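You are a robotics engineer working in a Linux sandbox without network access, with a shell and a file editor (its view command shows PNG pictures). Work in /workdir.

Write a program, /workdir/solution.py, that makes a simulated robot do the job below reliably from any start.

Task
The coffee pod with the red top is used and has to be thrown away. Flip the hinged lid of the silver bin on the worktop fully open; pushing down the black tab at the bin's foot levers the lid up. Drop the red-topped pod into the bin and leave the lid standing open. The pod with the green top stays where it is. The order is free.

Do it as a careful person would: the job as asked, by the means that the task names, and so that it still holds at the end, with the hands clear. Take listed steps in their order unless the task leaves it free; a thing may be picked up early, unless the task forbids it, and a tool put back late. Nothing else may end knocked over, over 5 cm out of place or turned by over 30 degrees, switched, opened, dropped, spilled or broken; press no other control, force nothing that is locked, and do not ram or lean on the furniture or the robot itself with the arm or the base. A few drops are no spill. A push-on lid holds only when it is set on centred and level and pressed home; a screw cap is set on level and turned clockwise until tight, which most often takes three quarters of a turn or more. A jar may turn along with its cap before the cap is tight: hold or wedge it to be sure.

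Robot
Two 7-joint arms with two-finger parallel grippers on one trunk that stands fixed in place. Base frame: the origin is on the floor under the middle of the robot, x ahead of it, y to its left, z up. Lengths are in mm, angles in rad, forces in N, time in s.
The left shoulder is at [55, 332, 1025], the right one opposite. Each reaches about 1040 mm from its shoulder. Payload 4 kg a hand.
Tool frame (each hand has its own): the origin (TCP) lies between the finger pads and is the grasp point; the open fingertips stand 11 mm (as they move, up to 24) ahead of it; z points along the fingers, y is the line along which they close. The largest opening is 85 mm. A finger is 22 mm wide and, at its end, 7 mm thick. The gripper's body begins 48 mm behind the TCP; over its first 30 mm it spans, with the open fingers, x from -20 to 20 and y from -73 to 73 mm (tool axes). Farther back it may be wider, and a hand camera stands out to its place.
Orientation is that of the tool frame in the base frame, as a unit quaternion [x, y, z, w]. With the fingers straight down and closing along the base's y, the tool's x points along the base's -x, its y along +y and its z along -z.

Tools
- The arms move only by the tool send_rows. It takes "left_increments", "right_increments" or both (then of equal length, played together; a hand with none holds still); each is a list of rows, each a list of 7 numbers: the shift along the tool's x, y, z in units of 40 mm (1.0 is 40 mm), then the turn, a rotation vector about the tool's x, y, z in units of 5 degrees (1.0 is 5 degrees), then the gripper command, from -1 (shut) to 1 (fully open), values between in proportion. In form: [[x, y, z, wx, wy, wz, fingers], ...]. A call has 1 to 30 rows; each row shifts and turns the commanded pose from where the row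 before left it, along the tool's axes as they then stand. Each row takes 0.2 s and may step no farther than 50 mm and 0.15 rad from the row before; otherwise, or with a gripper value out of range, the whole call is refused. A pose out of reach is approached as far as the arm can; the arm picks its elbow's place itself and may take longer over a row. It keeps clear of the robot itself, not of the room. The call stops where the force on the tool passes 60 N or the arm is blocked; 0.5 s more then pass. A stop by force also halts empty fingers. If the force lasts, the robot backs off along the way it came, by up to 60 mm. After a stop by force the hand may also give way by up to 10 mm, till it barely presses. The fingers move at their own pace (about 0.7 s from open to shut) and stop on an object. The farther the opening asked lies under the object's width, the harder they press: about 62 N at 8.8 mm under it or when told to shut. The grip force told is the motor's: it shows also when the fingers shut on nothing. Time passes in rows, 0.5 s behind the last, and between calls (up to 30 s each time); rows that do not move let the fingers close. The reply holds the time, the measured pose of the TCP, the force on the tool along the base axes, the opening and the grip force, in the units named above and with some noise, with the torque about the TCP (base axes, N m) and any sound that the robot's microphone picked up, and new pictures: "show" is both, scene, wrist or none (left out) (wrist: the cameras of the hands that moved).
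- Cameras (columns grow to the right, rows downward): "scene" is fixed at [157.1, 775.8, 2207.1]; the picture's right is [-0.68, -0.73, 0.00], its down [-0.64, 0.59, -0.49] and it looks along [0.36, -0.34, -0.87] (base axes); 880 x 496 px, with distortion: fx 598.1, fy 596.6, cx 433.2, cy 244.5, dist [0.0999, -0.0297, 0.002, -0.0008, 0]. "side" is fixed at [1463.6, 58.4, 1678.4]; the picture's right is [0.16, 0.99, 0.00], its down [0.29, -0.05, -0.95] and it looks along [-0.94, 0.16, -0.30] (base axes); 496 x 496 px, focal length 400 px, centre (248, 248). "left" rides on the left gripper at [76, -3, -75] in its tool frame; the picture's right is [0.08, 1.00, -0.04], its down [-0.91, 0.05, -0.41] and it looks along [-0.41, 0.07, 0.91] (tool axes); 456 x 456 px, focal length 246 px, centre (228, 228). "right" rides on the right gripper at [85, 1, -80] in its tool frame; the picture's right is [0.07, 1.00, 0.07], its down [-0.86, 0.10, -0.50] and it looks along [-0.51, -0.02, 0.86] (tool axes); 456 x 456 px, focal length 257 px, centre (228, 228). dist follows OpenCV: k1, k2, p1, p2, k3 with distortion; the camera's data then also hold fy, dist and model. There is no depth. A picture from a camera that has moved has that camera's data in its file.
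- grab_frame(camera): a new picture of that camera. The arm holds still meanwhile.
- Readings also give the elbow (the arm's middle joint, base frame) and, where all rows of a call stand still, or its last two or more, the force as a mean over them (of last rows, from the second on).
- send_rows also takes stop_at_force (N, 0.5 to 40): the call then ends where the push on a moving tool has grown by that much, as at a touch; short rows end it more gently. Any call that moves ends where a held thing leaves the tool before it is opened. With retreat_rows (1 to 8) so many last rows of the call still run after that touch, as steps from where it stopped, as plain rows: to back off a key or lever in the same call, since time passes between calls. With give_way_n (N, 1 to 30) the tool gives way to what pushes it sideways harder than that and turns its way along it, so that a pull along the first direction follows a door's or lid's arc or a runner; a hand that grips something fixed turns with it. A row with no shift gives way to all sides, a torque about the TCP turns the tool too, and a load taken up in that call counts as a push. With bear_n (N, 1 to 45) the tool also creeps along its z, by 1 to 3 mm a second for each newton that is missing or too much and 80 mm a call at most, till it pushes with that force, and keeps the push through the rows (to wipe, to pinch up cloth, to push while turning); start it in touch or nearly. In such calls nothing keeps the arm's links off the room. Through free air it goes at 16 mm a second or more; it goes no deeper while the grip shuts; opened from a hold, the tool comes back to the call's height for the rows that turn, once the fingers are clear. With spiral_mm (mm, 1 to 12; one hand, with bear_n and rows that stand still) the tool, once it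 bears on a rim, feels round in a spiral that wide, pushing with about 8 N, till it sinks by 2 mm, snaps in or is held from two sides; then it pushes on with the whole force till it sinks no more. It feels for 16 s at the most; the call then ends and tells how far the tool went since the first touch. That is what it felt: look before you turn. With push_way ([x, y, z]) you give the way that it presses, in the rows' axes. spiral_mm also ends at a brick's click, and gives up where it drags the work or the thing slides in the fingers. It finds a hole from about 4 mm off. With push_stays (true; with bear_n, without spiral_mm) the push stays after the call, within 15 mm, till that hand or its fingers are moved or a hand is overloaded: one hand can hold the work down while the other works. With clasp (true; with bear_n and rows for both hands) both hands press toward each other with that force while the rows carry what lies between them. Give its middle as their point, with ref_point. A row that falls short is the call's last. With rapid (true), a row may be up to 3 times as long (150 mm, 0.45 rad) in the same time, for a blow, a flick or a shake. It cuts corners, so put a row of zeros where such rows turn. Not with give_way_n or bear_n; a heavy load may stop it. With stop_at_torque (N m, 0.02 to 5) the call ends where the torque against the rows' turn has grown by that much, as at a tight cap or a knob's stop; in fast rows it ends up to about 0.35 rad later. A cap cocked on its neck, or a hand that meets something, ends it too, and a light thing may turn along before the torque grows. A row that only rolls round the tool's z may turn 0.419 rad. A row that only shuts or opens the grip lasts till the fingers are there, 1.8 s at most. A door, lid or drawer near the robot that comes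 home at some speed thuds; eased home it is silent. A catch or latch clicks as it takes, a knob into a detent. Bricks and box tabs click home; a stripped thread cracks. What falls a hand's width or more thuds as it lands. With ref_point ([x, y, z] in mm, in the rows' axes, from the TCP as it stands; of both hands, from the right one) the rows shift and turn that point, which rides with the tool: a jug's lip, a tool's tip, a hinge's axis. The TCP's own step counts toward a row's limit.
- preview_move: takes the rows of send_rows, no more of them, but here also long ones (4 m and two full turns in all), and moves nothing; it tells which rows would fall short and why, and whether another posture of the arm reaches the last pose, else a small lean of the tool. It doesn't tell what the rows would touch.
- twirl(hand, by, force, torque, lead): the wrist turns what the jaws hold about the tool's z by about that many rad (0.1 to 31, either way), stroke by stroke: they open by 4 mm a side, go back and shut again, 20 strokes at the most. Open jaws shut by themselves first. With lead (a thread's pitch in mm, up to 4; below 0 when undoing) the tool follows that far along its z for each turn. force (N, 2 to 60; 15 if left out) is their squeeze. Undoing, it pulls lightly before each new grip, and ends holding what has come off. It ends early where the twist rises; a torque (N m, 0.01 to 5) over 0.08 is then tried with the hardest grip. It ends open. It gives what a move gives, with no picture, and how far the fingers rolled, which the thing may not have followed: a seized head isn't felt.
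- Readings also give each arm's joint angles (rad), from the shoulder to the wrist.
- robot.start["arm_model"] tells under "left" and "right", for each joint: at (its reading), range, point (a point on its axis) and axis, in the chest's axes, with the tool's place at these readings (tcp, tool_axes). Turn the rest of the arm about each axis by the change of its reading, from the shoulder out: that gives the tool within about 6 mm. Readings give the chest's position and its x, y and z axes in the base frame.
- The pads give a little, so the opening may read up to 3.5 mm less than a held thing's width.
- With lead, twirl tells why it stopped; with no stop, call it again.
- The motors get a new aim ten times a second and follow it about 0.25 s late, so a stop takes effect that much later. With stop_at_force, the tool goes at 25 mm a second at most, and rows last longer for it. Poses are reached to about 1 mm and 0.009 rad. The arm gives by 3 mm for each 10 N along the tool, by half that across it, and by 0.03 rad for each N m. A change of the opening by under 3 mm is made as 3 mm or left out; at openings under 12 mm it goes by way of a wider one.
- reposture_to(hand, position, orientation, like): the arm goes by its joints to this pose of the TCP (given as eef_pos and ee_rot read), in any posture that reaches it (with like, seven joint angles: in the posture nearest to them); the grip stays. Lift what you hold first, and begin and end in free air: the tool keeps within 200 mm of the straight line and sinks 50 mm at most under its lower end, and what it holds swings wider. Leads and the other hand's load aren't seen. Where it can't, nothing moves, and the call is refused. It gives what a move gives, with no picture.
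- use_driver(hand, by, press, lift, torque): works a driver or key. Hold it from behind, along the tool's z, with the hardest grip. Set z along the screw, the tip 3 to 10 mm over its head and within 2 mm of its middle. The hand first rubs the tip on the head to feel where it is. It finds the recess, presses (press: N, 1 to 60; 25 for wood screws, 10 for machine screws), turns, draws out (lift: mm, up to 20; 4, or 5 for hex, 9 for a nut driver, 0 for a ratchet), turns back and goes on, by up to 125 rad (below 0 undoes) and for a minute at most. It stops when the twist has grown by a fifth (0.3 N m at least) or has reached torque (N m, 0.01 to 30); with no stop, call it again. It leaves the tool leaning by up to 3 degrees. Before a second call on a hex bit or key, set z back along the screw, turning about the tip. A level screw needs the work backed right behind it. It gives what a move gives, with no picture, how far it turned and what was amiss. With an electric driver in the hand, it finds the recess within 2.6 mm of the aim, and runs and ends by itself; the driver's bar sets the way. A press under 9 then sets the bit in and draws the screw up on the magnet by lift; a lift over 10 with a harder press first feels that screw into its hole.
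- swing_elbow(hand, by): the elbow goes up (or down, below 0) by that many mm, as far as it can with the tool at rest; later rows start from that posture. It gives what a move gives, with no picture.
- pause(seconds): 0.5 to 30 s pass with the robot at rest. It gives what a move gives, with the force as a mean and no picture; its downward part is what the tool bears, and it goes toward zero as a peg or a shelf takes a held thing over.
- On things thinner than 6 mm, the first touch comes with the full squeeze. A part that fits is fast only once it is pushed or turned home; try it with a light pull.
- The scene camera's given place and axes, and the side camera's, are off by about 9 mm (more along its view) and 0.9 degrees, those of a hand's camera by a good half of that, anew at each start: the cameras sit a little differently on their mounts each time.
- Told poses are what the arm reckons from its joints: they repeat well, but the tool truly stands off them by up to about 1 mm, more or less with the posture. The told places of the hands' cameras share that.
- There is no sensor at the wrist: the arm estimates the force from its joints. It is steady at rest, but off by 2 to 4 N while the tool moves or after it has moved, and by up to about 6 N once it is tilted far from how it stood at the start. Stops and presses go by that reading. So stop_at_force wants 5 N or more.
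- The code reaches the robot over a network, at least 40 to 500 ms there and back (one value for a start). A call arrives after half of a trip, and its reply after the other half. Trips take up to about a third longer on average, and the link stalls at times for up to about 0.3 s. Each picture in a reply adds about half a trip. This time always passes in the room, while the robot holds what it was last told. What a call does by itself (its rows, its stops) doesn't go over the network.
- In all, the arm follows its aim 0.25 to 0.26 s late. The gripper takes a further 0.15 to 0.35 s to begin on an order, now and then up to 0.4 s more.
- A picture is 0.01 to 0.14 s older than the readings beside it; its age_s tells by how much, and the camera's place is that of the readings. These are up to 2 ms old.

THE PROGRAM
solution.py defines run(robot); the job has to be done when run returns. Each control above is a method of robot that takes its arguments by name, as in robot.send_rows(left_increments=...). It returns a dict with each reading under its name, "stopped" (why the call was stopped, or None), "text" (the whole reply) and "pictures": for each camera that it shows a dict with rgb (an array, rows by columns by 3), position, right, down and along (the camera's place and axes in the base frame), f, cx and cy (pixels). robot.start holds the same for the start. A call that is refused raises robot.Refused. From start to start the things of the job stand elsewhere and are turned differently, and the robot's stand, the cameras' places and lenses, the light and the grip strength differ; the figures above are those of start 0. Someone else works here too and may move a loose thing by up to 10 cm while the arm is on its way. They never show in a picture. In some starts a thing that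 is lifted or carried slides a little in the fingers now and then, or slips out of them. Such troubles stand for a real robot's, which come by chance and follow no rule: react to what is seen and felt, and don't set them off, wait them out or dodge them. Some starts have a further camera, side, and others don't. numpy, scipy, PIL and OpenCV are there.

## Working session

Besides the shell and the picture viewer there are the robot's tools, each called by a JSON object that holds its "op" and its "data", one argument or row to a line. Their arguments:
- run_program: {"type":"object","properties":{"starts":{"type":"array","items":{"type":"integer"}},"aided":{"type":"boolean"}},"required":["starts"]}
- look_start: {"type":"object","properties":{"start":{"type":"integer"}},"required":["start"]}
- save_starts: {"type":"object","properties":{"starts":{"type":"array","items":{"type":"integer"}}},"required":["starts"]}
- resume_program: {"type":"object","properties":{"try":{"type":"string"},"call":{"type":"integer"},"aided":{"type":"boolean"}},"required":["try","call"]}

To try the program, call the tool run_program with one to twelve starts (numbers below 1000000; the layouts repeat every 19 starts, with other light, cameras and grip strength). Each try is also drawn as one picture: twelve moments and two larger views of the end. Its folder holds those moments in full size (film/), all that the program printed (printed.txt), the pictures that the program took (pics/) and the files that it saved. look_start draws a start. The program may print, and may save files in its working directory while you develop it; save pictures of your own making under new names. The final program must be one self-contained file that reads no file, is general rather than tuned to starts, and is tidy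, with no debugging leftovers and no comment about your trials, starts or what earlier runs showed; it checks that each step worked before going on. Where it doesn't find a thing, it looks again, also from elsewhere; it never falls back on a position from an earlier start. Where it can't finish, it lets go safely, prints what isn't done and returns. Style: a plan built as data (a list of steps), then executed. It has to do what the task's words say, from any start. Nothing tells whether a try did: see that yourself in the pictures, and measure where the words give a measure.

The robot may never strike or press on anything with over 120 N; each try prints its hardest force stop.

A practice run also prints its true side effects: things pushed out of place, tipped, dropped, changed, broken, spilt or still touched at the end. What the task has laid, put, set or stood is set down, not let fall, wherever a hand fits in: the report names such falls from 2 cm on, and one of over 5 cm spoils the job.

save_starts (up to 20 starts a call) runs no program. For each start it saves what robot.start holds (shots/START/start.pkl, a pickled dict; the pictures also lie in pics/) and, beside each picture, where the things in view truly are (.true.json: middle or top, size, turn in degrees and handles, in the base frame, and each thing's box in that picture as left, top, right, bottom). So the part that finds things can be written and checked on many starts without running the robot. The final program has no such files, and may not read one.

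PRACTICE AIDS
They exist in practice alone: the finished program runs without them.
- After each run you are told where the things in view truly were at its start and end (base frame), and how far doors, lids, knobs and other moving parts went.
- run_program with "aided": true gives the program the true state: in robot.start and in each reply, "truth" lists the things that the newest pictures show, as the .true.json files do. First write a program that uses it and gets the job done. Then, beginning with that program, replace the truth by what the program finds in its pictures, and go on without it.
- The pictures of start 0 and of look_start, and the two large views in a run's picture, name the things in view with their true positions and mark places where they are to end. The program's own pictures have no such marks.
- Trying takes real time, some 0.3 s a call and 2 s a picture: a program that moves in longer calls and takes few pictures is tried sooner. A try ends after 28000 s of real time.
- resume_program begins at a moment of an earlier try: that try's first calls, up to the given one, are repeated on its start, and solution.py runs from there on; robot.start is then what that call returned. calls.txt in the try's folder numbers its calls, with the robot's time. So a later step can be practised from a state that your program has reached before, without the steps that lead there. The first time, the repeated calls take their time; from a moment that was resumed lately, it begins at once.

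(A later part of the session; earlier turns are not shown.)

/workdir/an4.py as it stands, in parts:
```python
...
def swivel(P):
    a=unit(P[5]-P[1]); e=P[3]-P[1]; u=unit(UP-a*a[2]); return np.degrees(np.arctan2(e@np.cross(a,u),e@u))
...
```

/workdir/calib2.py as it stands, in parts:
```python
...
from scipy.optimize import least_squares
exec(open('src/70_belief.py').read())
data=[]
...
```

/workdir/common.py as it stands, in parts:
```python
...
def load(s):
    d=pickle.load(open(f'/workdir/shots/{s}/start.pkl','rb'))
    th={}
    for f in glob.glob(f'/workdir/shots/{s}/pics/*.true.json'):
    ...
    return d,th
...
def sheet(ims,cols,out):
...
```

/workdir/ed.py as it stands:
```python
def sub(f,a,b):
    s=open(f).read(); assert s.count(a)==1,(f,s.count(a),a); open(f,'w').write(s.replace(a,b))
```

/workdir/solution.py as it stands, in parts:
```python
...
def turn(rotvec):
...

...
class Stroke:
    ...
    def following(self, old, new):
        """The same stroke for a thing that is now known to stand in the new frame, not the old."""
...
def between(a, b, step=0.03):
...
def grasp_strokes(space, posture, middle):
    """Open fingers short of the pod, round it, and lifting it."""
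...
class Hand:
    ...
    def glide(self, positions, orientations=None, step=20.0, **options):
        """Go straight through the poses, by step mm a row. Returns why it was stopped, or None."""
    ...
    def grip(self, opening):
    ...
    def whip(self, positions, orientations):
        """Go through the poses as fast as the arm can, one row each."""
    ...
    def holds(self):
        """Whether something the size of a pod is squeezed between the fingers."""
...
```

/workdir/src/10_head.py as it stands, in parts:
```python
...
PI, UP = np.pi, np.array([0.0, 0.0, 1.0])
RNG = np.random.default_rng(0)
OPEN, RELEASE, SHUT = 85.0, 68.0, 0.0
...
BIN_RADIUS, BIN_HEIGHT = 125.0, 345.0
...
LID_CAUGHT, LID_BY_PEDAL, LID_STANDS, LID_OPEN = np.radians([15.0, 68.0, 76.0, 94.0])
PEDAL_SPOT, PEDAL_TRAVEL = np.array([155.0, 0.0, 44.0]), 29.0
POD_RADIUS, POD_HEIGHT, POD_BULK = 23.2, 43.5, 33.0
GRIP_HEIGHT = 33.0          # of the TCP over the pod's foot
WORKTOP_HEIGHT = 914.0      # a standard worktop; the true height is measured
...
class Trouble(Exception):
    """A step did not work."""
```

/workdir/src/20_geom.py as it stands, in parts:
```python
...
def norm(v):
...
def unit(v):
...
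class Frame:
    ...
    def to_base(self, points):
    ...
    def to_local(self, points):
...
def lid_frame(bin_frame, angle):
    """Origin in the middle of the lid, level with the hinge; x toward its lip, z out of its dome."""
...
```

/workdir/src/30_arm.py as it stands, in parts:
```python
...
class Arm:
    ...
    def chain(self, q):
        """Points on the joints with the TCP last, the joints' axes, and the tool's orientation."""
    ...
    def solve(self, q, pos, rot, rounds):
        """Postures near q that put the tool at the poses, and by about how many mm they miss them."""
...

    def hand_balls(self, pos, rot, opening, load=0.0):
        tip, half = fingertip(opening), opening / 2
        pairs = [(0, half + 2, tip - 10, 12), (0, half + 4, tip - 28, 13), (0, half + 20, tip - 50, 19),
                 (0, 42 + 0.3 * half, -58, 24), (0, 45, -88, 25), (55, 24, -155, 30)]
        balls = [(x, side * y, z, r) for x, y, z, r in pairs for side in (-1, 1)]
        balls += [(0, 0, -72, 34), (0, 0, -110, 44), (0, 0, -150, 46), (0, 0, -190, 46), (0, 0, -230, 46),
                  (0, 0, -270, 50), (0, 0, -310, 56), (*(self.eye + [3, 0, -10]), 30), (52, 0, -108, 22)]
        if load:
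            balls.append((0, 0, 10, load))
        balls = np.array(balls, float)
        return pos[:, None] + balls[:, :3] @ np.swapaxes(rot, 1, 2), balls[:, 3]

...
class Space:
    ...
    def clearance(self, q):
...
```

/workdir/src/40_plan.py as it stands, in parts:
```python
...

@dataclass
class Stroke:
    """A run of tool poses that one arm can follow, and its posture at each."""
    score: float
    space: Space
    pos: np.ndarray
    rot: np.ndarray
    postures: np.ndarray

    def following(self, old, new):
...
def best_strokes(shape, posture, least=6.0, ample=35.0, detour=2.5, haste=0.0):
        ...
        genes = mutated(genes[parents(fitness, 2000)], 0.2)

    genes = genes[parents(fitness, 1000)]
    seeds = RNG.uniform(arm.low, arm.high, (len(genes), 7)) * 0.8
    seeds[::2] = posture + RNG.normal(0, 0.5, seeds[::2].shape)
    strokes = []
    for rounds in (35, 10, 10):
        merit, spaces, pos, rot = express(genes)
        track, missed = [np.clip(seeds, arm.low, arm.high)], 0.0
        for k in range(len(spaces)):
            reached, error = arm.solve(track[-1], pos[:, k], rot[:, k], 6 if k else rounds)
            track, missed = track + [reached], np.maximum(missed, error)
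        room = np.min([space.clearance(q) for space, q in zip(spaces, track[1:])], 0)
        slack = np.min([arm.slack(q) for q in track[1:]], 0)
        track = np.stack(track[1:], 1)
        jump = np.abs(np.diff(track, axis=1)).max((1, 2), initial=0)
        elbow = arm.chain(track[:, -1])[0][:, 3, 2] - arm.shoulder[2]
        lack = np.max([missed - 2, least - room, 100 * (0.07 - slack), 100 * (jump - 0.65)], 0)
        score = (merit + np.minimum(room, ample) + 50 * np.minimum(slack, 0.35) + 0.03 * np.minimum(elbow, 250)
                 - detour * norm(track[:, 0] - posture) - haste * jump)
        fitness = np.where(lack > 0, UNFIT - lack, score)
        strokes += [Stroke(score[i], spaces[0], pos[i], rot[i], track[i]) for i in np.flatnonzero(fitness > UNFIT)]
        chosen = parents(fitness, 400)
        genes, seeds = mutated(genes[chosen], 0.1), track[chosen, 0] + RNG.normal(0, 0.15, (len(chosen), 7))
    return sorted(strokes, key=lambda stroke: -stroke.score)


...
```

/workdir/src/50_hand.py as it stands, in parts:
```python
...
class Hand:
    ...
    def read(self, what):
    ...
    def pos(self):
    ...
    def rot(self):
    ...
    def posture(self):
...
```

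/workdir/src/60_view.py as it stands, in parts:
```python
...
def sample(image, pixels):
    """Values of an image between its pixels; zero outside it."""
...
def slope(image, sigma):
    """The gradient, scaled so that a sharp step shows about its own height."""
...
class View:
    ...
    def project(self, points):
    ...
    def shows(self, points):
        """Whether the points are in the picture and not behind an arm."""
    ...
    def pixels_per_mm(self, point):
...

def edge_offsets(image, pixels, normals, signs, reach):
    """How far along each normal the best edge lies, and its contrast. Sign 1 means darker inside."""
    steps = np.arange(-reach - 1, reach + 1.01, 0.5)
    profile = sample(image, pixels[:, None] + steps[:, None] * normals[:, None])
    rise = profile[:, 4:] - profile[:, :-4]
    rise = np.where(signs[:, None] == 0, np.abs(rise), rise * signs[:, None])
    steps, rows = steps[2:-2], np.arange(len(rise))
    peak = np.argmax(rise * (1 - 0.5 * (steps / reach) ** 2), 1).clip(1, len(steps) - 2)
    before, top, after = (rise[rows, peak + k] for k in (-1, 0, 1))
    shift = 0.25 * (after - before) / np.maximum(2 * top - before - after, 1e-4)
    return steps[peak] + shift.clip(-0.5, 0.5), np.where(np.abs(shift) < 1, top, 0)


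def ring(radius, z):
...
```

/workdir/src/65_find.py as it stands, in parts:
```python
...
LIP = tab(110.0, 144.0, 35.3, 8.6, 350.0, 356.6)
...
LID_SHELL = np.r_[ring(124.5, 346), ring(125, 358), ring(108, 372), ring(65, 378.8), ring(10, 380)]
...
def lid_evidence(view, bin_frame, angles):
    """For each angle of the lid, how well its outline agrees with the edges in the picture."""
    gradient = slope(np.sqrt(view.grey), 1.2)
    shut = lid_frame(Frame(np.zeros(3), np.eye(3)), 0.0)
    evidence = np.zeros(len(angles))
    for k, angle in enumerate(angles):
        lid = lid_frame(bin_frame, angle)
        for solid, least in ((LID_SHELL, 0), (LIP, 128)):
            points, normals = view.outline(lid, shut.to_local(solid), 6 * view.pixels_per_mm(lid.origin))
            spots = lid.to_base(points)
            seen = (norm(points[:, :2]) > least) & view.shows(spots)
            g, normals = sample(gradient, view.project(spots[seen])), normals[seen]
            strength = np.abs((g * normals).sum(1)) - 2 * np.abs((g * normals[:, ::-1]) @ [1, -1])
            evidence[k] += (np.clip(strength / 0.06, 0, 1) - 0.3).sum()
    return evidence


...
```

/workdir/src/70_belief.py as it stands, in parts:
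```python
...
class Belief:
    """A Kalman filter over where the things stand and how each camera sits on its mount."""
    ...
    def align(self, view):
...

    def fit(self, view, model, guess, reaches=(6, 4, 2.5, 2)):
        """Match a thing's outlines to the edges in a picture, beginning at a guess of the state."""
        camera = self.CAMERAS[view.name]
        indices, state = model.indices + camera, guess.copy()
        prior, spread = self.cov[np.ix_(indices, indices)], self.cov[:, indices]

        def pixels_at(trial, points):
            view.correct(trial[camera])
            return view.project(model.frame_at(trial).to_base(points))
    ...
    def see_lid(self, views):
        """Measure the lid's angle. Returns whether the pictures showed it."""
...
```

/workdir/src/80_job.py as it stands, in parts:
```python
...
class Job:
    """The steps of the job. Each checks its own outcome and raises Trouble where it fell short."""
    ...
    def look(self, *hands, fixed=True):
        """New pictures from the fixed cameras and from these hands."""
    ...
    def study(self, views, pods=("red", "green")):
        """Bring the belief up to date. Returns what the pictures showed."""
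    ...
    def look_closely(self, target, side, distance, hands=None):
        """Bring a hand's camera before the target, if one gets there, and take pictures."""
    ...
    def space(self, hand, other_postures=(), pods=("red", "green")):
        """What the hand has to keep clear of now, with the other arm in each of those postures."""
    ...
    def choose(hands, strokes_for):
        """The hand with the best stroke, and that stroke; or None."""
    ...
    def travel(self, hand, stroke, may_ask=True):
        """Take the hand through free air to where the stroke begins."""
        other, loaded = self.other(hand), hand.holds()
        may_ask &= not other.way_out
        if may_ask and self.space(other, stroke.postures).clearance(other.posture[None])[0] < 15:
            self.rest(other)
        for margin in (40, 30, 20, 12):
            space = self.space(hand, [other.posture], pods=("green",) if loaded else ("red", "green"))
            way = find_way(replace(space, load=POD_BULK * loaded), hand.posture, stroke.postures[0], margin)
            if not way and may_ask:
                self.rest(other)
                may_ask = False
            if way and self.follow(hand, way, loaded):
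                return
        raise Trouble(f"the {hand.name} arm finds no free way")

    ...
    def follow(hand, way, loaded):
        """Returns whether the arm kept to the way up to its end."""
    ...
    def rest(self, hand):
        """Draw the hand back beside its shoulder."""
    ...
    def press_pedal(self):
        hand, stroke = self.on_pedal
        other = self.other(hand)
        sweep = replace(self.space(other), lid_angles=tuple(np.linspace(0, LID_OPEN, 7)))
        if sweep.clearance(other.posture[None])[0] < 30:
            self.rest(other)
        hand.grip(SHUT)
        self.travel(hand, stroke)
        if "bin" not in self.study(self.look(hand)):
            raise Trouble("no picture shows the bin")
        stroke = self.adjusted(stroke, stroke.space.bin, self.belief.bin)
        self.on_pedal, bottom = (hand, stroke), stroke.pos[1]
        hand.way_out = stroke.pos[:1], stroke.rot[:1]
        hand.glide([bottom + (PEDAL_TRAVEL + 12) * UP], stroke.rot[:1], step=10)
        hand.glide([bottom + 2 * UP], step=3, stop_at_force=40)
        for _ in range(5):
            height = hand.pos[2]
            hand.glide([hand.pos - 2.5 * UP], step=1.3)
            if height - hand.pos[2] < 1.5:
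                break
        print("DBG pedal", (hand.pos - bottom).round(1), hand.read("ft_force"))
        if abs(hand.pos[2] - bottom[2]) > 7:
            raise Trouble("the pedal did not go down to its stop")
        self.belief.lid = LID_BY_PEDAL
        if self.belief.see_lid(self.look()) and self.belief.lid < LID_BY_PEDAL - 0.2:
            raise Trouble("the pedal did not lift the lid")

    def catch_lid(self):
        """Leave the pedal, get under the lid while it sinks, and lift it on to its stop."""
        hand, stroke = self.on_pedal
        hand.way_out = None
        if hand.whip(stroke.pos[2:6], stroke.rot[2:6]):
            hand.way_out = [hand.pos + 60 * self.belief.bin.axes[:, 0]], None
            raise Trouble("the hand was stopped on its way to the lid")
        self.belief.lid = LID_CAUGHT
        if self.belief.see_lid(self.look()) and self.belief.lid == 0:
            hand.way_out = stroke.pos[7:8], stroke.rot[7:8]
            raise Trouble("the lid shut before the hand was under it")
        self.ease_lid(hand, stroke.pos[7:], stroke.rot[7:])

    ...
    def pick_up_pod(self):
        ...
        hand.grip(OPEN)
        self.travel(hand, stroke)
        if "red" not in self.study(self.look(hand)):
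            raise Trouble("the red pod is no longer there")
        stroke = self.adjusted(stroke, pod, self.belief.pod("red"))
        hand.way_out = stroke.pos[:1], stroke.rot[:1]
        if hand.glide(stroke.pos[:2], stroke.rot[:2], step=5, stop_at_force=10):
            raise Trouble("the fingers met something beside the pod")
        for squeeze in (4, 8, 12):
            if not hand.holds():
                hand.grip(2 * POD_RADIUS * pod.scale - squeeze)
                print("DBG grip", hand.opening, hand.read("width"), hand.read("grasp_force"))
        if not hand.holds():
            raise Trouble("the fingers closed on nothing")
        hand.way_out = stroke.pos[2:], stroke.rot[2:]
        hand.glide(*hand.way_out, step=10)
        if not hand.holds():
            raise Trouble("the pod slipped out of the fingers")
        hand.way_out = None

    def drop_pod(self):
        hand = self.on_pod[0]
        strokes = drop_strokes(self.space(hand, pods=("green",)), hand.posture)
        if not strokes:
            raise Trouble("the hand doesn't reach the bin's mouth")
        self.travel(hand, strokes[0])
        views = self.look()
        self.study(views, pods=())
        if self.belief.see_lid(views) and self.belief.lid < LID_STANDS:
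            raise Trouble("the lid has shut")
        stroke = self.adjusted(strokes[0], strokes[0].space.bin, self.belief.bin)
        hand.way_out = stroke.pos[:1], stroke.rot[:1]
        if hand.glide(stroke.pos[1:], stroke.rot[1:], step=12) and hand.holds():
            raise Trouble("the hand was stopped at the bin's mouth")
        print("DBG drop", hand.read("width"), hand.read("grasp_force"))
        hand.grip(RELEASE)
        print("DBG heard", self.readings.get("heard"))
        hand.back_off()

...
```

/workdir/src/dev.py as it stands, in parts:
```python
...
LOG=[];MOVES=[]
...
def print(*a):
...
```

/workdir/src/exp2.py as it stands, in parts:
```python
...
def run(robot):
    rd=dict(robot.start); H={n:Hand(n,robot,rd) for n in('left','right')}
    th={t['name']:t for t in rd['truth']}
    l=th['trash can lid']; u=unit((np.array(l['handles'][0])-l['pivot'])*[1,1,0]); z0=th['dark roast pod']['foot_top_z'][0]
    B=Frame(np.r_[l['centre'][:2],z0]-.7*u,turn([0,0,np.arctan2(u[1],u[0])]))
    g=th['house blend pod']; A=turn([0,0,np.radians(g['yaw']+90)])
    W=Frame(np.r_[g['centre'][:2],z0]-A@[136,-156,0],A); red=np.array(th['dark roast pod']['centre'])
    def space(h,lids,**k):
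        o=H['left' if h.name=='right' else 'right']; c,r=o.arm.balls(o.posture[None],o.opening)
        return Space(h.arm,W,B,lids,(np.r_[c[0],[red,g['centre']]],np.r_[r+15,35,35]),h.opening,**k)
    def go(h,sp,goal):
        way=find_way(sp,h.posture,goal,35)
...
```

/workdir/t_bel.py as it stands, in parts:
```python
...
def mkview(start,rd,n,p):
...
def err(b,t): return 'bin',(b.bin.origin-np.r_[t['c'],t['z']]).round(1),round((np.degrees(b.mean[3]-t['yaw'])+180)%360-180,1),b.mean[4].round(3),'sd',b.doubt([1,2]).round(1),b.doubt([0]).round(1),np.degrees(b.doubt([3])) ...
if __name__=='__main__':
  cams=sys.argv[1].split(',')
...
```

```bash
cd /workdir && python - <<'E'
from ed import sub
# C: swivel, workable postures
sub('src/30_arm.py','''    def hand_balls(self''','''    def swivel(self, q):
        """How far the elbow is swung from straight over the line between shoulder and wrist."""
        points = self.chain(q)[0] - self.shoulder
        across = unit(np.cross(points[:, 5], points[:, 3])) * unit(np.cross(points[:, 5], UP))
        return np.arccos(across.sum(1).clip(-1, 1))

    def hand_balls(self''')
sub('src/40_plan.py','''@dataclass
class Stroke:
    """A run of tool poses that one arm can follow, and its posture at each."""
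    score: float
    space: Space
    pos: np.ndarray
    rot: np.ndarray
    postures: np.ndarray
''','''def rehearse(spaces, pos, rot, seeds, rounds):
    """Postures along runs of poses; their clearance, slack and widest joint step; and how unworkable they are."""
    arm = spaces[0].arm
    track, missed = [np.clip(seeds, arm.low, arm.high)], 0.0
    for k in range(len(spaces)):
        reached, error = arm.solve(track[-1], pos[:, k], rot[:, k], 6 if k else rounds)
        track, missed = track + [reached], np.maximum(missed, error)
    room = np.min([space.clearance(q) for space, q in zip(spaces, track[1:])], 0)
    slack = np.min([arm.slack(q) for q in track[1:]], 0)
    track = np.stack(track[1:], 1)
    jump = np.abs(np.diff(track, axis=1)).max((1, 2), initial=0)
    return track, room, slack, jump, np.max([missed - 2, 100 * (0.07 - slack), 100 * (jump - 0.65)], 0)


@dataclass
class Stroke:
    """A run of tool poses that one arm can follow, with its surroundings and its posture at each."""
    score: float
    spaces: tuple
    pos: np.ndarray
    rot: np.ndarray
    postures: np.ndarray

    @property
    def bin(self):
        return self.spaces[0].bin

    def works_from(self, posture):
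        """Whether the stroke begins at this posture and can be followed from it."""
        track, room, _, _, lack = rehearse(self.spaces, self.pos[None], self.rot[None], posture[None], 6)
        return np.abs(track[0, 0] - posture).max() < 0.05 and room[0] > 4 and lack[0] <= 0
''')
sub('src/40_plan.py','''        track, missed = [np.clip(seeds, arm.low, arm.high)], 0.0
        for k in range(len(spaces)):
            reached, error = arm.solve(track[-1], pos[:, k], rot[:, k], 6 if k else rounds)
            track, missed = track + [reached], np.maximum(missed, error)
        room = np.min([space.clearance(q) for space, q in zip(spaces, track[1:])], 0)
        slack = np.min([arm.slack(q) for q in track[1:]], 0)
        track = np.stack(track[1:], 1)
        jump = np.abs(np.diff(track, axis=1)).max((1, 2), initial=0)
        elbow = arm.chain(track[:, -1])[0][:, 3, 2] - arm.shoulder[2]
        lack = np.max([missed - 2, least - room, 100 * (0.07 - slack), 100 * (jump - 0.65)], 0)
        score = (merit + np.minimum(room, ample) + 50 * np.minimum(slack, 0.35) + 0.03 * np.minimum(elbow, 250)
                 - detour * norm(track[:, 0] - posture) - haste * jump)
''','''        track, room, slack, jump, lack = rehearse(spaces, pos, rot, seeds, rounds)
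        lack = np.maximum(lack, least - room)
        score = (merit + np.minimum(room, ample) + 50 * np.minimum(slack, 0.35) - haste * jump
                 - 25 * arm.swivel(track[:, 0]) ** 3 - detour * norm(track[:, 0] - posture))
''')
sub('src/40_plan.py','Stroke(score[i], spaces[0], pos[i]','Stroke(score[i], spaces, pos[i]')
s=open('src/80_job.py').read().replace('stroke.space.bin','stroke.bin').replace('strokes[0].space.bin','strokes[0].bin'); open('src/80_job.py','w').write(s)
sub('src/80_job.py','''        for margin in (40, 30, 20, 12):''','''        for margin in (40, 35, 30, 25, 20, 15, 12):''')
sub('src/80_job.py','''            if way and self.follow(hand, way, loaded):''','''            if way and (self.follow(hand, way, loaded) or stroke.works_from(hand.posture)):''')
# A: lid evidence
sub('src/65_find.py','''    """For each angle of the lid, how well its outline agrees with the edges in the picture."""
    gradient = slope(np.sqrt(view.grey), 1.2)
    shut = lid_frame(Frame(np.zeros(3), np.eye(3)), 0.0)
    evidence = np.zeros(len(angles))
    for k, angle in enumerate(angles):
        lid = lid_frame(bin_frame, angle)
        for solid, least in ((LID_SHELL, 0), (LIP, 128)):
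            points, normals = view.outline(lid, shut.to_local(solid), 6 * view.pixels_per_mm(lid.origin))
            spots = lid.to_base(points)
            seen = (norm(points[:, :2]) > least) & view.shows(spots)
            g, normals = sample(gradient, view.project(spots[seen])), normals[seen]
            strength = np.abs((g * normals).sum(1)) - 2 * np.abs((g * normals[:, ::-1]) @ [1, -1])
            evidence[k] += (np.clip(strength / 0.06, 0, 1) - 0.3).sum()
    return evidence
''','''    """For each angle of the lid, how well its outline and the bare part of the rim agree with the picture."""
    def outline(frame, solid):
        points, normals = view.outline(frame, solid, 6 * view.pixels_per_mm(frame.to_base(solid.mean(0))))
        spots = frame.to_base(points)
        pixels = view.project(spots)
        return points, pixels, normals, (edge_match(gradient, pixels, normals, 0.06) - 0.3) * view.shows(spots)

    gradient = slope(np.sqrt(view.grey), 1.2)
    shut = lid_frame(Frame(np.zeros(3), np.eye(3)), 0.0)
    _, rim, _, on_rim = outline(bin_frame, ring(BIN_RADIUS - 1, BIN_HEIGHT))
    evidence = np.zeros(len(angles))
    for k, angle in enumerate(angles):
        lid = lid_frame(bin_frame, angle)
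        _, shell, normals, on_shell = outline(lid, shut.to_local(LID_SHELL))
        lip, _, _, on_lip = outline(lid, shut.to_local(LIP))
        bare = (((rim[:, None] - shell) * normals).sum(-1) > 3).any(1)
        evidence[k] = on_shell.sum() + on_lip[norm(lip[:, :2]) > 128].sum() + on_rim[bare].sum()
    return evidence
''')
sub('src/60_view.py','''def edge_offsets(''','''def edge_match(gradient, pixels, normals, contrast):
    """How clearly, from 0 to 1, an edge of that contrast runs across each normal."""
    g = sample(gradient, pixels)
    strength = np.abs((g * normals).sum(-1)) - 2 * np.abs((g * normals[..., ::-1]) @ [1, -1])
    return np.clip(strength / contrast, 0, 1)


def edge_offsets(''')
E
cat > t_lid.py <<'E'
from t_bel import *
for d in sys.argv[1:]:
    st,L=pickle.load(open(d+'/log.pkl','rb')); o=[]
    for i,e in enumerate(L[:-1]):
        b=Belief(); b.mean=L[i+1]['mean'].copy()
        V=[mkview(st,e['rd'],n,p) for n,p in e['pics']]
        r=b.see_lid(V); a=b.dbg; r2=b.see_lid(V[:1]); c=b.dbg
        o.append(f"{np.degrees(e['lid']):.0f}:{a[0]:.0f}({a[1]:.0f}/{a[2]:.0f}),{c[0]:.0f}({c[1]:.0f}/{c[2]:.0f})")
        if i>12: break
    print(d[-3:],*o,flush=True)
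E
export OMP_NUM_THREADS=1; (python t_lid.py runs/013_start19[0-5] > /tmp/a &  python t_lid.py runs/013_start19[6-9] runs/013_start2* > /tmp/b; wait); cat /tmp/a /tmp/b
```

```text
190 0:1(105/33),2(74/24) 0:1(101/27),2(73/17) 0:1(101/28),2(71/21) 68:58(137/58),58(78/43) 15:2(99/26),2(72/21) 0:1(105/28),2(75/23) 68:66(131/62),66(67/44) 15:14(149/65),14(99/62) 94:94(149/88),90(99/61) 94:92(143/64),90(98/60) 94:94(150/91),90(100/68) 94:92(135/60),90(91/57) 92:92(136/56),90(91/53)
191 0:1(97/39),1(59/22) 0:1(112/35),2(57/19) 0:1(94/38),2(57/17) 0:1(89/35),2(50/12) 68:64(59/20),64(37/28) 64:65(46/17),63(32/28) 94:93(74/7),90(38/23) 93:94(72/8),90(37/23) 93:93(108/28),90(60/41) 93:94(72/9),90(38/25) 94:94(79/10),90(40/27)
192 0:1(126/42),0(69/22) 0:2(129/44),0(68/26) 0:0(114/46),0(63/19) 68:68(114/16),69(69/21) 68:68(114/29),69(61/17) 94:94(147/38),94(56/27) 94:94(129/44),94(55/26) 94:94(171/70),94(82/27) 94:94(139/43),94(63/27) 94:94(139/44),94(63/20)
193 0:0(91/12),0(49/4) 0:0(93/12),0(49/5) 0:0(87/11),0(48/4) 68:68(141/59),68(82/44) 68:68(151/63),69(83/39) 94:95(151/50),94(63/22) 95:94(141/62),94(63/22) 95:94(148/51),94(64/22) 95:94(149/50),94(70/26) 94:94(145/51),94(69/22)
194 0:2(125/37),2(76/37) 0:2(129/36),2(78/35) 0:2(129/37),2(77/37) 0:2(127/39),2(76/37) 0:2(128/40),2(76/39) 68:68(175/97),68(107/69) 68:68(138/70),68(80/50) 94:94(179/86),92(91/59) 94:94(162/87),93(87/60) 94:94(203/89),94(116/59)
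195 0:0(103/35),0(63/28) 0:0(93/32),0(62/28) 0:0(102/29),0(66/26) 68:69(159/105),70(82/35) 70:69(179/123),69(93/44) 94:95(153/55),94(86/26) 95:94(157/60),94(85/26) 95:95(141/45),94(81/22) 95:94(128/23),94(88/27) 95:94(142/52),94(81/27) 95:94(139/53),94(80/26) 95:94(148/54),94(86/25) 95:94(147/53),94(86/24) 95:94(152/56),94(88/25)
196 0:2(100/10),2(59/3) 0:2(109/21),2(59/4) 0:2(103/11),2(59/5) 0:2(98/15),2(58/5) 68:68(134/55),70(76/40) 68:68(128/55),70(75/48) 94:94(160/55),94(68/54) 94:94(137/69),94(69/54) 94:94(146/77),94(75/60) 94:94(142/66),94(64/47) 94:94(196/66),94(70/55)
197 0:1(109/50),2(75/45) 0:1(121/57),2(74/39) 0:1(126/58),2(72/40) 0:1(114/48),2(73/42) 68:62(156/71),61(100/60) 15:15(146/81),15(77/68) 94:94(180/71),93(106/65) 94:94(153/75),93(104/65) 94:94(131/74),94(89/62) 94:94(149/81),93(95/67) 94:94(147/78),93(98/68)
198 0:0(116/21),0(75/23) 0:0(114/15),0(73/26) 0:0(114/27),0(77/28) 68:69(169/62),69(95/33) 70:69(166/57),69(93/33) 94:94(178/46),94(97/25) 94:94(175/53),94(97/26) 94:94(163/40),94(95/20) 94:94(157/34),94(81/22) 94:94(161/35),94(84/20)
199 0:1(60/25),1(54/11) 0:0(110/18),0(51/15) 0:1(105/32),0(46/16) 68:68(144/68),69(79/38) 68:68(133/76),68(70/44) 94:94(135/34),94(62/24) 94:94(120/50),94(63/25) 94:94(118/31),94(67/20) 94:94(89/15),94(59/13) 94:94(86/1),94(56/11)
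200 0:0(115/53),0(64/30) 0:0(114/56),0(63/31) 0:0(113/49),0(62/31) 68:68(158/45),68(89/28) 68:68(148/51),70(83/33) 94:94(158/43),94(84/31) 94:94(155/55),94(85/32) 94:94(159/55),94(91/33) 94:94(151/49),94(80/26) 94:94(136/42),94(78/31)
207 0:0(140/48),0(87/30) 0:0(137/44),0(86/31) 0:2(125/31),0(85/31) 0:0(142/53),0(86/32) 68:68(189/57),68(103/30) 68:68(167/37),68(85/27) 94:94(178/63),94(96/49) 94:94(171/68),94(97/50) 94:94(208/120),94(124/86) 94:94(179/68),94(116/63) 94:94(171/61),94(111/60)
```

```bash
cd /workdir && python - <<'E'
from ed import sub
sub('src/80_job.py','''        for _ in range(5):
            height = hand.pos[2]
            hand.glide([hand.pos - 2.5 * UP], step=1.3)
            if height - hand.pos[2] < 1.5:
                break
        print("DBG pedal", (hand.pos - bottom).round(1), hand.read("ft_force"))
        if abs(hand.pos[2] - bottom[2]) > 7:
            raise Trouble("the pedal did not go down to its stop")
        self.belief.lid = LID_BY_PEDAL
        if self.belief.see_lid(self.look()) and self.belief.lid < LID_BY_PEDAL - 0.2:
            raise Trouble("the pedal did not lift the lid")
''','''        for _ in range(9):
            height = hand.pos[2]
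            hand.glide([hand.pos - 2.5 * UP], step=1.3)
            if height - hand.pos[2] < 1.3:
                break
        print("DBG pedal", (hand.pos - bottom).round(1), hand.read("ft_force"))
        if abs(hand.pos[2] - bottom[2]) > 12:
            raise Trouble("the pedal did not go down to its stop")
        self.belief.lid = LID_BY_PEDAL
        if self.belief.see_lid(self.look()) and self.belief.lid < LID_BY_PEDAL - 0.2:
            raise Trouble("the pedal did not lift the lid")
        self.belief.lid = LID_BY_PEDAL
        self.belief.feel_level(hand.pos[2] - bottom[2])
''')
sub('src/80_job.py','''        self.on_pedal, bottom = (hand, stroke), stroke.pos[1]
''','''        bottom = stroke.pos[1]
''')
sub('src/80_job.py','''        hand.way_out = None
        if hand.whip(''','''        stroke = stroke.following(stroke.bin, self.belief.bin)
        hand.way_out = None
        if hand.whip(''')
sub('src/10_head.py','44.0]), 29.0','44.0]), 30.0')
sub('src/10_head.py','GRIP_HEIGHT = 33.0 ','GRIP_HEIGHT = 30.0 ')
sub('src/70_belief.py','''    def fit(self, view''','''    def feel_level(self, offset):
        """Take into account that a touch found the worktop so much higher than it was believed to be."""
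        level = self.LEVEL[0]
        gain = self.cov[:, level] / (self.cov[level, level] + 1.5 ** 2)
        self.mean, self.cov = self.mean + gain * offset, self.cov - np.outer(gain, self.cov[level])

    def fit(self, view''')
sub('src/80_job.py','for squeeze in (4, 8, 12):','for squeeze in (7, 12):')
E
cat > src/exp4.py <<'E'

def run(robot):
    job=Job(robot); out=[]
    for f in (Job.find_bin,Job.inspect_bin,Job.find_basket,Job.share_out_work,Job.press_pedal,Job.push_lid,Job.let_go,Job.check_lid,Job.find_pod): f(job)
    b=job.belief; last={}
    _g=robot.grab_frame
    def tr():
        for t in last.get('truth') or []:
            if t['name']=='dark roast pod': return t
    class R:
        def __getattr__(s,k): return getattr(robot,k)
        def grab_frame(s,camera):
            r=_g(camera=camera); t=r.get('truth'); t=t.get('things',t) if isinstance(t,dict) else t
            if any(x['name']=='dark roast pod' for x in t): last['truth']=t
            return r
    job.robot=R()
    def rec(kind): out.append((kind,len(LOG)-1,tr(),b.mean.copy())); pickle.dump(out,open('rec.pkl','wb')); pickle.dump((robot.start,LOG),open('log.pkl','wb'))
    job.study(job.look_closely(b.bin.to_base((BIN_HEIGHT+5)*UP),UP,130)); rec('empty')
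    job.pick_up_pod()
    for i in range(4):
        h=job.on_pod[0]; W=b.worktop
        p=W.to_local(h.pos); p[0]+=np.clip(280-p[0],-100,100); p[1]=min(p[1],-660); p[2]=RNG.uniform(100,170)
        sp=replace(job.space(h,pods=('green',)),opening=OPEN)
        for k in range(200):
            R2=turn(RNG.normal(0,.5,3))@h.rot; q,e=h.arm.solve(h.posture[None],W.to_base(p)[None],R2[None],20)
            if e[0]<2 and sp.clearance(between(h.posture,q[0])).min()>10 and (R2@h.rot.T)[2,2]<.8: h.glide([W.to_base(p)],[R2]); break
        h.grip(OPEN); print('DBG heard',job.readings.get('heard')); robot.pause(seconds=8)
        last.clear(); job.study(job.look(h),pods=()); rec('far')
        job.rest(h); job.study(job.look(h),pods=()); rec('far')
        if not tr(): print('lost'); return
        c=np.array(tr()['centre']); print('fell',tr())
        if abs(c[2]-b.mean[0]-20)>12: return
        for d in (350,220):
            job.study(job.look_closely(c+RNG.normal(0,d/6,3)*[1,1,0],UP+RNG.normal(0,.3,3),d),pods=()); rec('near')
        c=np.array(tr()['centre']); c[2]=b.mean[0]+29
        job.on_pod=job.choose(job.hands,lambda h:grasp_strokes(job.space(h,pods=('green',)),h.posture,c))
        if not job.on_pod: return
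        h,s=job.on_pod; h.grip(OPEN); job.travel(h,s); job.study(job.look(h),pods=()); rec('close')
        h.glide(s.pos[:2],s.rot[:2],step=5,stop_at_force=10); h.grip(35.); h.glide(s.pos[2:],s.rot[2:]); print('grip',h.read('width'),h.read('grasp_force'))
        if not h.holds(): return
E
cat src/[1-9]*.py src/dev.py src/exp4.py > solution.py; python -c "import solution"; grep -n "truth" src/exp2.py | head -3
```

```text
4:    th={t['name']:t for t in rd['truth']}
```

{"op": "run_program", "data": {
  "starts": [202,203,204,206,208,217],
  "aided": true
}}

```text
start 202: the program ran to its end; ended at 168 s after 97 calls; force stops 0; side effects: none; picture: runs/014_start202/film.png
truly, at the start (base frame, mm): trash can lid middle [726.0, 252.0, 1287.0], turned to -0.0 degrees (shut 0.0, open 94.0); dark roast pod middle [868.0, 85.0, 946.0], turned 92.0 degrees; house blend pod middle [473.0, 280.0, 946.0], turned -40.0 degrees; trash can pedal middle [590.0, 312.0, 963.0], turned to -0.0 degrees (shut 0.0, open 6.0); trash can middle [727.0, 252.0, 1097.0], turned -114.0 degrees
truly, at the end (base frame, mm): trash can lid middle [862.0, 192.0, 1398.0], turned to 94.0 degrees (shut 0.0, open 94.0); dark roast pod middle [893.0, 131.0, 946.0], turned 35.0 degrees; trash can top [727.0, 252.0, 948.0], turned -114.0 degrees; trash can middle [727.0, 252.0, 1097.0], turned -114.0 degrees; trash can pedal middle [590.0, 312.0, 963.0], turned to -0.0 degrees (shut 0.0, open 6.0); peninsula top drawer middle [681.0, 212.0, 737.0], slid to 0.0 (shut 0.0, open 410.0); house blend pod middle [473.0, 280.0, 946.0], turned -40.0 degrees
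truly, parts that move: trash can lid turns from 0 (shut) to 94 (open) degrees: -0 at the start, -0 to 94 on the way, 94 at the end; trash can pedal turns from 0 (shut) to 6 (open) degrees: -0 at the start, -0 to 6.5 on the way, -0 at the end; peninsula top drawer slides from 0 (shut) to 410 (open) mm: 0 at the start, 0 to 0 on the way, 0 at the end; filter tap lever turns from 0 (shut) to 60 (open) degrees: 0 at the start, 0 to 0 on the way, 0 at the end
fell {'name': 'dark roast pod', 'centre': [893.0, 131.0, 946.0], 'size': [47.0, 45.0, 43.0], 'yaw': 35.0, 'tilt': 180, 'foot_top_z': [924.0, 967.0]}

start 203: the program ran to its end; ended at 386 s after 186 calls; force stops 0; side effects: pod dark is still touched; picture: runs/014_start203/film.png
truly, at the start (base frame, mm): trash can lid middle [624.0, 390.0, 1270.0], turned to -0.0 degrees (shut 0.0, open 94.0); dark roast pod middle [717.0, 103.0, 929.0], turned 110.0 degrees; trash can pedal middle [478.0, 361.0, 946.0], turned to -0.0 degrees (shut 0.0, open 6.0); trash can middle [625.0, 391.0, 1080.0], turned -79.0 degrees; house blend pod middle [504.0, 654.0, 929.0], turned -88.0 degrees
truly, at the end (base frame, mm): trash can lid middle [770.0, 420.0, 1381.0], turned to 94.0 degrees (shut 0.0, open 94.0); dark roast pod middle [648.0, 13.0, 983.0], turned 120.0 degrees; filter tap lever middle [942.0, -107.0, 990.0], turned to 0.0 degrees (shut 0.0, open 60.0); side plate middle [619.0, -116.0, 703.0], turned -95.0 degrees; trash can middle [625.0, 391.0, 1080.0], turned -79.0 degrees; trash can pedal middle [478.0, 361.0, 946.0], turned to -0.0 degrees (shut 0.0, open 6.0)
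truly, parts that move: trash can lid turns from 0 (shut) to 94 (open) degrees: -0 at the start, -0 to 94 on the way, 94 at the end; trash can pedal turns from 0 (shut) to 6 (open) degrees: -0 at the start, -0 to 6.5 on the way, -0 at the end; filter tap lever turns from 0 (shut) to 60 (open) degrees: 0 at the start, 0 to 0 on the way, 0 at the end; peninsula top drawer slides from 0 (shut) to 410 (open) mm: 0 at the start, 0 to 0 on the way, 0 at the end; disposer plate turns from 0 (shut) to 360 (open) degrees: 0 at the start, 0 to 0 on the way, 0 at the end
fell {'name': 'dark roast pod', 'centre': [697.0, 207.0, 929.0], 'size': [47.0, 45.0, 43.0], 'yaw': -101.0, 'tilt': 0, 'foot_top_z': [907.0, 950.0]}
grip 46.1 49.3
fell {'name': 'dark roast pod', 'centre': [804.0, 118.0, 929.0], 'size': [47.0, 45.0, 43.0], 'yaw': -179.0, 'tilt': 180, 'foot_top_z': [907.0, 950.0]}
grip 43.9 44.5
fell {'name': 'dark roast pod', 'centre': [572.0, -11.0, 927.0], 'size': [47.0, 45.0, 43.0], 'yaw': -80.0, 'tilt': 82, 'foot_top_z': [895.0, 958.0]}
grip 43.2 34.0
fell {'name': 'dark roast pod', 'centre': [650.0, 11.0, 927.0], 'size': [47.0, 45.0, 43.0], 'yaw': 110.0, 'tilt': 82, 'foot_top_z': [892.0, 961.0]}
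grip 47.9 56.9

start 204: the program ran to its end; ended at 279 s after 172 calls; force stops 0; side effects: pod dark is still touched; picture: runs/014_start204/film.png
truly, at the start (base frame, mm): trash can lid middle [739.0, -33.0, 1278.0], turned to -0.0 degrees (shut 0.0, open 94.0); dark roast pod middle [411.0, -178.0, 937.0], turned 152.0 degrees; house blend pod middle [534.0, 253.0, 937.0], turned -97.0 degrees; trash can pedal middle [688.0, 107.0, 954.0], turned to -0.0 degrees (shut 0.0, open 6.0)
truly, at the end (base frame, mm): trash can lid middle [790.0, -173.0, 1389.0], turned to 94.0 degrees (shut 0.0, open 94.0); dark roast pod middle [516.0, -261.0, 994.0], turned 23.0 degrees; trash can pedal middle [688.0, 107.0, 954.0], turned to -0.0 degrees (shut 0.0, open 6.0); trash can middle [739.0, -34.0, 1088.0], turned -160.0 degrees; phone charger middle [915.0, 137.0, 973.0], turned -97.0 degrees; peninsula top drawer middle [593.0, 42.0, 728.0], slid to 0.0 (shut 0.0, open 410.0); phone charger cord middle [996.0, -38.0, 921.0]; side plate middle [538.0, -527.0, 711.0], turned -90.0 degrees
truly, parts that move: trash can lid turns from 0 (shut) to 94 (open) degrees: -0 at the start, -0 to 94 on the way, 94 at the end; trash can pedal turns from 0 (shut) to 6 (open) degrees: -0 at the start, -0 to 6.5 on the way, -0 at the end; peninsula top drawer slides from 0 (shut) to 410 (open) mm: 0 at the start, 0 to 0 on the way, 0 at the end; filter tap lever turns from 0 (shut) to 60 (open) degrees: 0 at the start, 0 to 0 on the way, 0 at the end; kitchen faucet lever turns from 0 (shut) to 60 (open) degrees: 0 at the start, 0 to 0 on the way, 0 at the end; disposer plate turns from 0 (shut) to 360 (open) degrees: 0 at the start, 0 to 0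 on the way, 0 at the end
fell {'name': 'dark roast pod', 'centre': [644.0, -311.0, 935.0], 'size': [47.0, 45.0, 43.0], 'yaw': 75.0, 'tilt': 82, 'foot_top_z': [910.0, 960.0]}
grip 43.2 58.5
fell {'name': 'dark roast pod', 'centre': [742.0, -285.0, 937.0], 'size': [47.0, 45.0, 43.0], 'yaw': 96.0, 'tilt': 180, 'foot_top_z': [915.0, 958.0]}
grip 43.2 68.5
fell {'name': 'dark roast pod', 'centre': [568.0, -329.0, 935.0], 'size': [47.0, 45.0, 43.0], 'yaw': 87.0, 'tilt': 82, 'foot_top_z': [900.0, 969.0]}
grip 42.9 53.9
fell {'name': 'dark roast pod', 'centre': [513.0, -263.0, 935.0], 'size': [47.0, 45.0, 43.0], 'yaw': 22.0, 'tilt': 82, 'foot_top_z': [910.0, 960.0]}
grip 58.5 95.7

start 206: the program ran to its end; ended at 218 s after 117 calls; force stops 0; side effects: none; picture: runs/014_start206/film.png
truly, at the start (base frame, mm): trash can lid middle [609.0, 335.0, 1281.0], turned to -0.0 degrees (shut 0.0, open 94.0); dark roast pod middle [771.0, 71.0, 940.0], turned -178.0 degrees; trash can pedal middle [532.0, 207.0, 957.0], turned to -0.0 degrees (shut 0.0, open 6.0); trash can middle [610.0, 336.0, 1091.0], turned -31.0 degrees; house blend pod middle [509.0, 511.0, 940.0], turned -86.0 degrees
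truly, at the end (base frame, mm): trash can lid middle [686.0, 463.0, 1392.0], turned to 94.0 degrees (shut 0.0, open 94.0)
truly, parts that move: trash can lid turns from 0 (shut) to 94 (open) degrees: -0 at the start, -0 to 94 on the way, 94 at the end; trash can pedal turns from 0 (shut) to 6 (open) degrees: -0 at the start, -0 to 6.5 on the way, -0 at the end; filter tap lever turns from 0 (shut) to 60 (open) degrees: 0 at the start, 0 to 0 on the way, 0 at the end; peninsula top drawer slides from 0 (shut) to 410 (open) mm: 0 at the start, 0 to 0 on the way, 0 at the end
fell {'name': 'dark roast pod', 'centre': [583.0, -81.0, 938.0], 'size': [47.0, 45.0, 43.0], 'yaw': 101.0, 'tilt': 82, 'foot_top_z': [906.0, 969.0]}
grip 58.4 59.7
fell {'name': 'dark roast pod', 'centre': [734.0, -240.0, 728.0], 'size': [47.0, 45.0, 43.0], 'yaw': -22.0, 'tilt': 82, 'foot_top_z': [696.0, 759.0]}

start 208: the program ran to its end; ended at 229 s after 131 calls; force stops 0; side effects: none; picture: runs/014_start208/film.png
truly, at the start (base frame, mm): trash can lid middle [663.0, 31.0, 1285.0], turned to -0.0 degrees (shut 0.0, open 94.0); dark roast pod middle [583.0, -185.0, 943.0], turned 174.0 degrees; house blend pod middle [581.0, 398.0, 943.0], turned -97.0 degrees; trash can pedal middle [552.0, -68.0, 960.0], turned to -0.0 degrees (shut 0.0, open 6.0); trash can middle [664.0, 32.0, 1094.0], turned -48.0 degrees
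truly, at the end (base frame, mm): trash can lid middle [775.0, 130.0, 1395.0], turned to 94.0 degrees (shut 0.0, open 94.0); dark roast pod middle [767.0, -87.0, 941.0], turned 76.0 degrees; trash can middle [664.0, 32.0, 1094.0], turned -48.0 degrees; trash can pedal middle [552.0, -68.0, 960.0], turned to -0.0 degrees (shut 0.0, open 6.0); filter tap lever middle [894.0, -423.0, 1004.0], turned to 0.0 degrees (shut 0.0, open 60.0); phone charger cord middle [1042.0, 105.0, 927.0]; side plate middle [579.0, -373.0, 717.0], turned -70.0 degrees
truly, parts that move: trash can lid turns from 0 (shut) to 94 (open) degrees: -0 at the start, -0 to 94 on the way, 94 at the end; trash can pedal turns from 0 (shut) to 6 (open) degrees: -0 at the start, -0 to 6.5 on the way, -0 at the end; filter tap lever turns from 0 (shut) to 60 (open) degrees: 0 at the start, 0 to 0 on the way, 0 at the end; peninsula top drawer slides from 0 (shut) to 410 (open) mm: 0 at the start, 0 to 0 on the way, 0 at the end
fell {'name': 'dark roast pod', 'centre': [606.0, -219.0, 941.0], 'size': [47.0, 45.0, 43.0], 'yaw': 88.0, 'tilt': 82, 'foot_top_z': [909.0, 973.0]}
grip 58.1 88.4
fell {'name': 'dark roast pod', 'centre': [767.0, -87.0, 941.0], 'size': [47.0, 45.0, 43.0], 'yaw': 76.0, 'tilt': 82, 'foot_top_z': [909.0, 973.0]}

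start 217: the program ran to its end; ended at 345 s after 180 calls; force stops 0; side effects: pod dark is still touched; picture: runs/014_start217/film.png
truly, at the start (base frame, mm): trash can lid middle [663.0, 132.0, 1278.0], turned to -0.0 degrees (shut 0.0, open 94.0); dark roast pod middle [652.0, -278.0, 936.0], turned -25.0 degrees; house blend pod middle [549.0, 328.0, 936.0], turned -95.0 degrees; trash can pedal middle [517.0, 161.0, 953.0], turned to -0.0 degrees (shut 0.0, open 6.0); trash can middle [664.0, 132.0, 1087.0], turned -101.0 degrees
truly, at the end (base frame, mm): trash can lid middle [809.0, 103.0, 1388.0], turned to 94.0 degrees (shut 0.0, open 94.0); dark roast pod middle [771.0, -296.0, 992.0], turned 66.0 degrees; side plate middle [610.0, -479.0, 710.0], turned -57.0 degrees; phone charger cord middle [1022.0, 55.0, 920.0]; trash can middle [664.0, 132.0, 1087.0], turned -101.0 degrees
truly, parts that move: trash can lid turns from 0 (shut) to 94 (open) degrees: -0 at the start, -0 to 94 on the way, 94 at the end; trash can pedal turns from 0 (shut) to 6 (open) degrees: -0 at the start, -0 to 6.5 on the way, -0 at the end; peninsula top drawer slides from 0 (shut) to 410 (open) mm: 0 at the start, 0 to 0 on the way, 0 at the end; filter tap lever turns from 0 (shut) to 60 (open) degrees: 0 at the start, 0 to 0 on the way, 0 at the end
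fell {'name': 'dark roast pod', 'centre': [834.0, -169.0, 934.0], 'size': [47.0, 45.0, 43.0], 'yaw': 122.0, 'tilt': 82, 'foot_top_z': [899.0, 968.0]}
grip 45.5 76.9
fell {'name': 'dark roast pod', 'centre': [731.0, -177.0, 934.0], 'size': [47.0, 45.0, 43.0], 'yaw': -130.0, 'tilt': 82, 'foot_top_z': [899.0, 968.0]}
grip 56.2 87.0
fell {'name': 'dark roast pod', 'centre': [845.0, -290.0, 934.0], 'size': [47.0, 45.0, 43.0], 'yaw': 90.0, 'tilt': 82, 'foot_top_z': [899.0, 968.0]}
grip 50.0 87.8
fell {'name': 'dark roast pod', 'centre': [772.0, -297.0, 934.0], 'size': [47.0, 45.0, 43.0], 'yaw': 66.0, 'tilt': 82, 'foot_top_z': [902.0, 966.0]}
grip 45.5 84.2
```

```bash
cd /workdir && cat > t_fall.py <<'E'
from t_bel import *
def cases():
    for d in sorted(glob.glob('runs/014*')):
        st,L=pickle.load(open(d+'/log.pkl','rb'))
        for kind,i,t,mean in pickle.load(open(d+'/rec.pkl','rb')):
            e=L[i]; b=Belief(); b.mean=mean.copy(); b.cov=e['cov'].copy(); b.lid=LID_OPEN; b.worktop=Frame(*e['worktop']); b.found={'bin','heading','red','green'}
            yield d[-3:],kind,t,b,[b.align(mkview(st,e['rd'],n,p)) for n,p in e['pics']]
if __name__=='__main__':
    ims=[];E=[]
    for s,kind,t,b,V in cases():
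        if kind=='empty': E.append((V[-1].rgb*255).astype(np.uint8)); continue
        if not t: continue
        for v in (V[:2] if kind=='far' else V[2:]):
            c=np.array(t['centre'])
            if not v.shows(c[None])[0]: continue
            u=v.project(c); k=130/(110*v.pixels_per_mm(c))
            im=cv2.warpAffine((v.rgb*255).astype(np.uint8),np.array([[k,0,65-k*u[0]],[0,k,65-k*u[1]]]),(130,130))
            cv2.putText(im,s+v.name[:2]+str(t['tilt']),(0,10),0,.4,(0,0,255)); ims.append(im)
    sheet(ims,12,'v/a.png'); sheet(E,3,'v/b.png')
E
python t_fall.py
```

```text
(no output)
```

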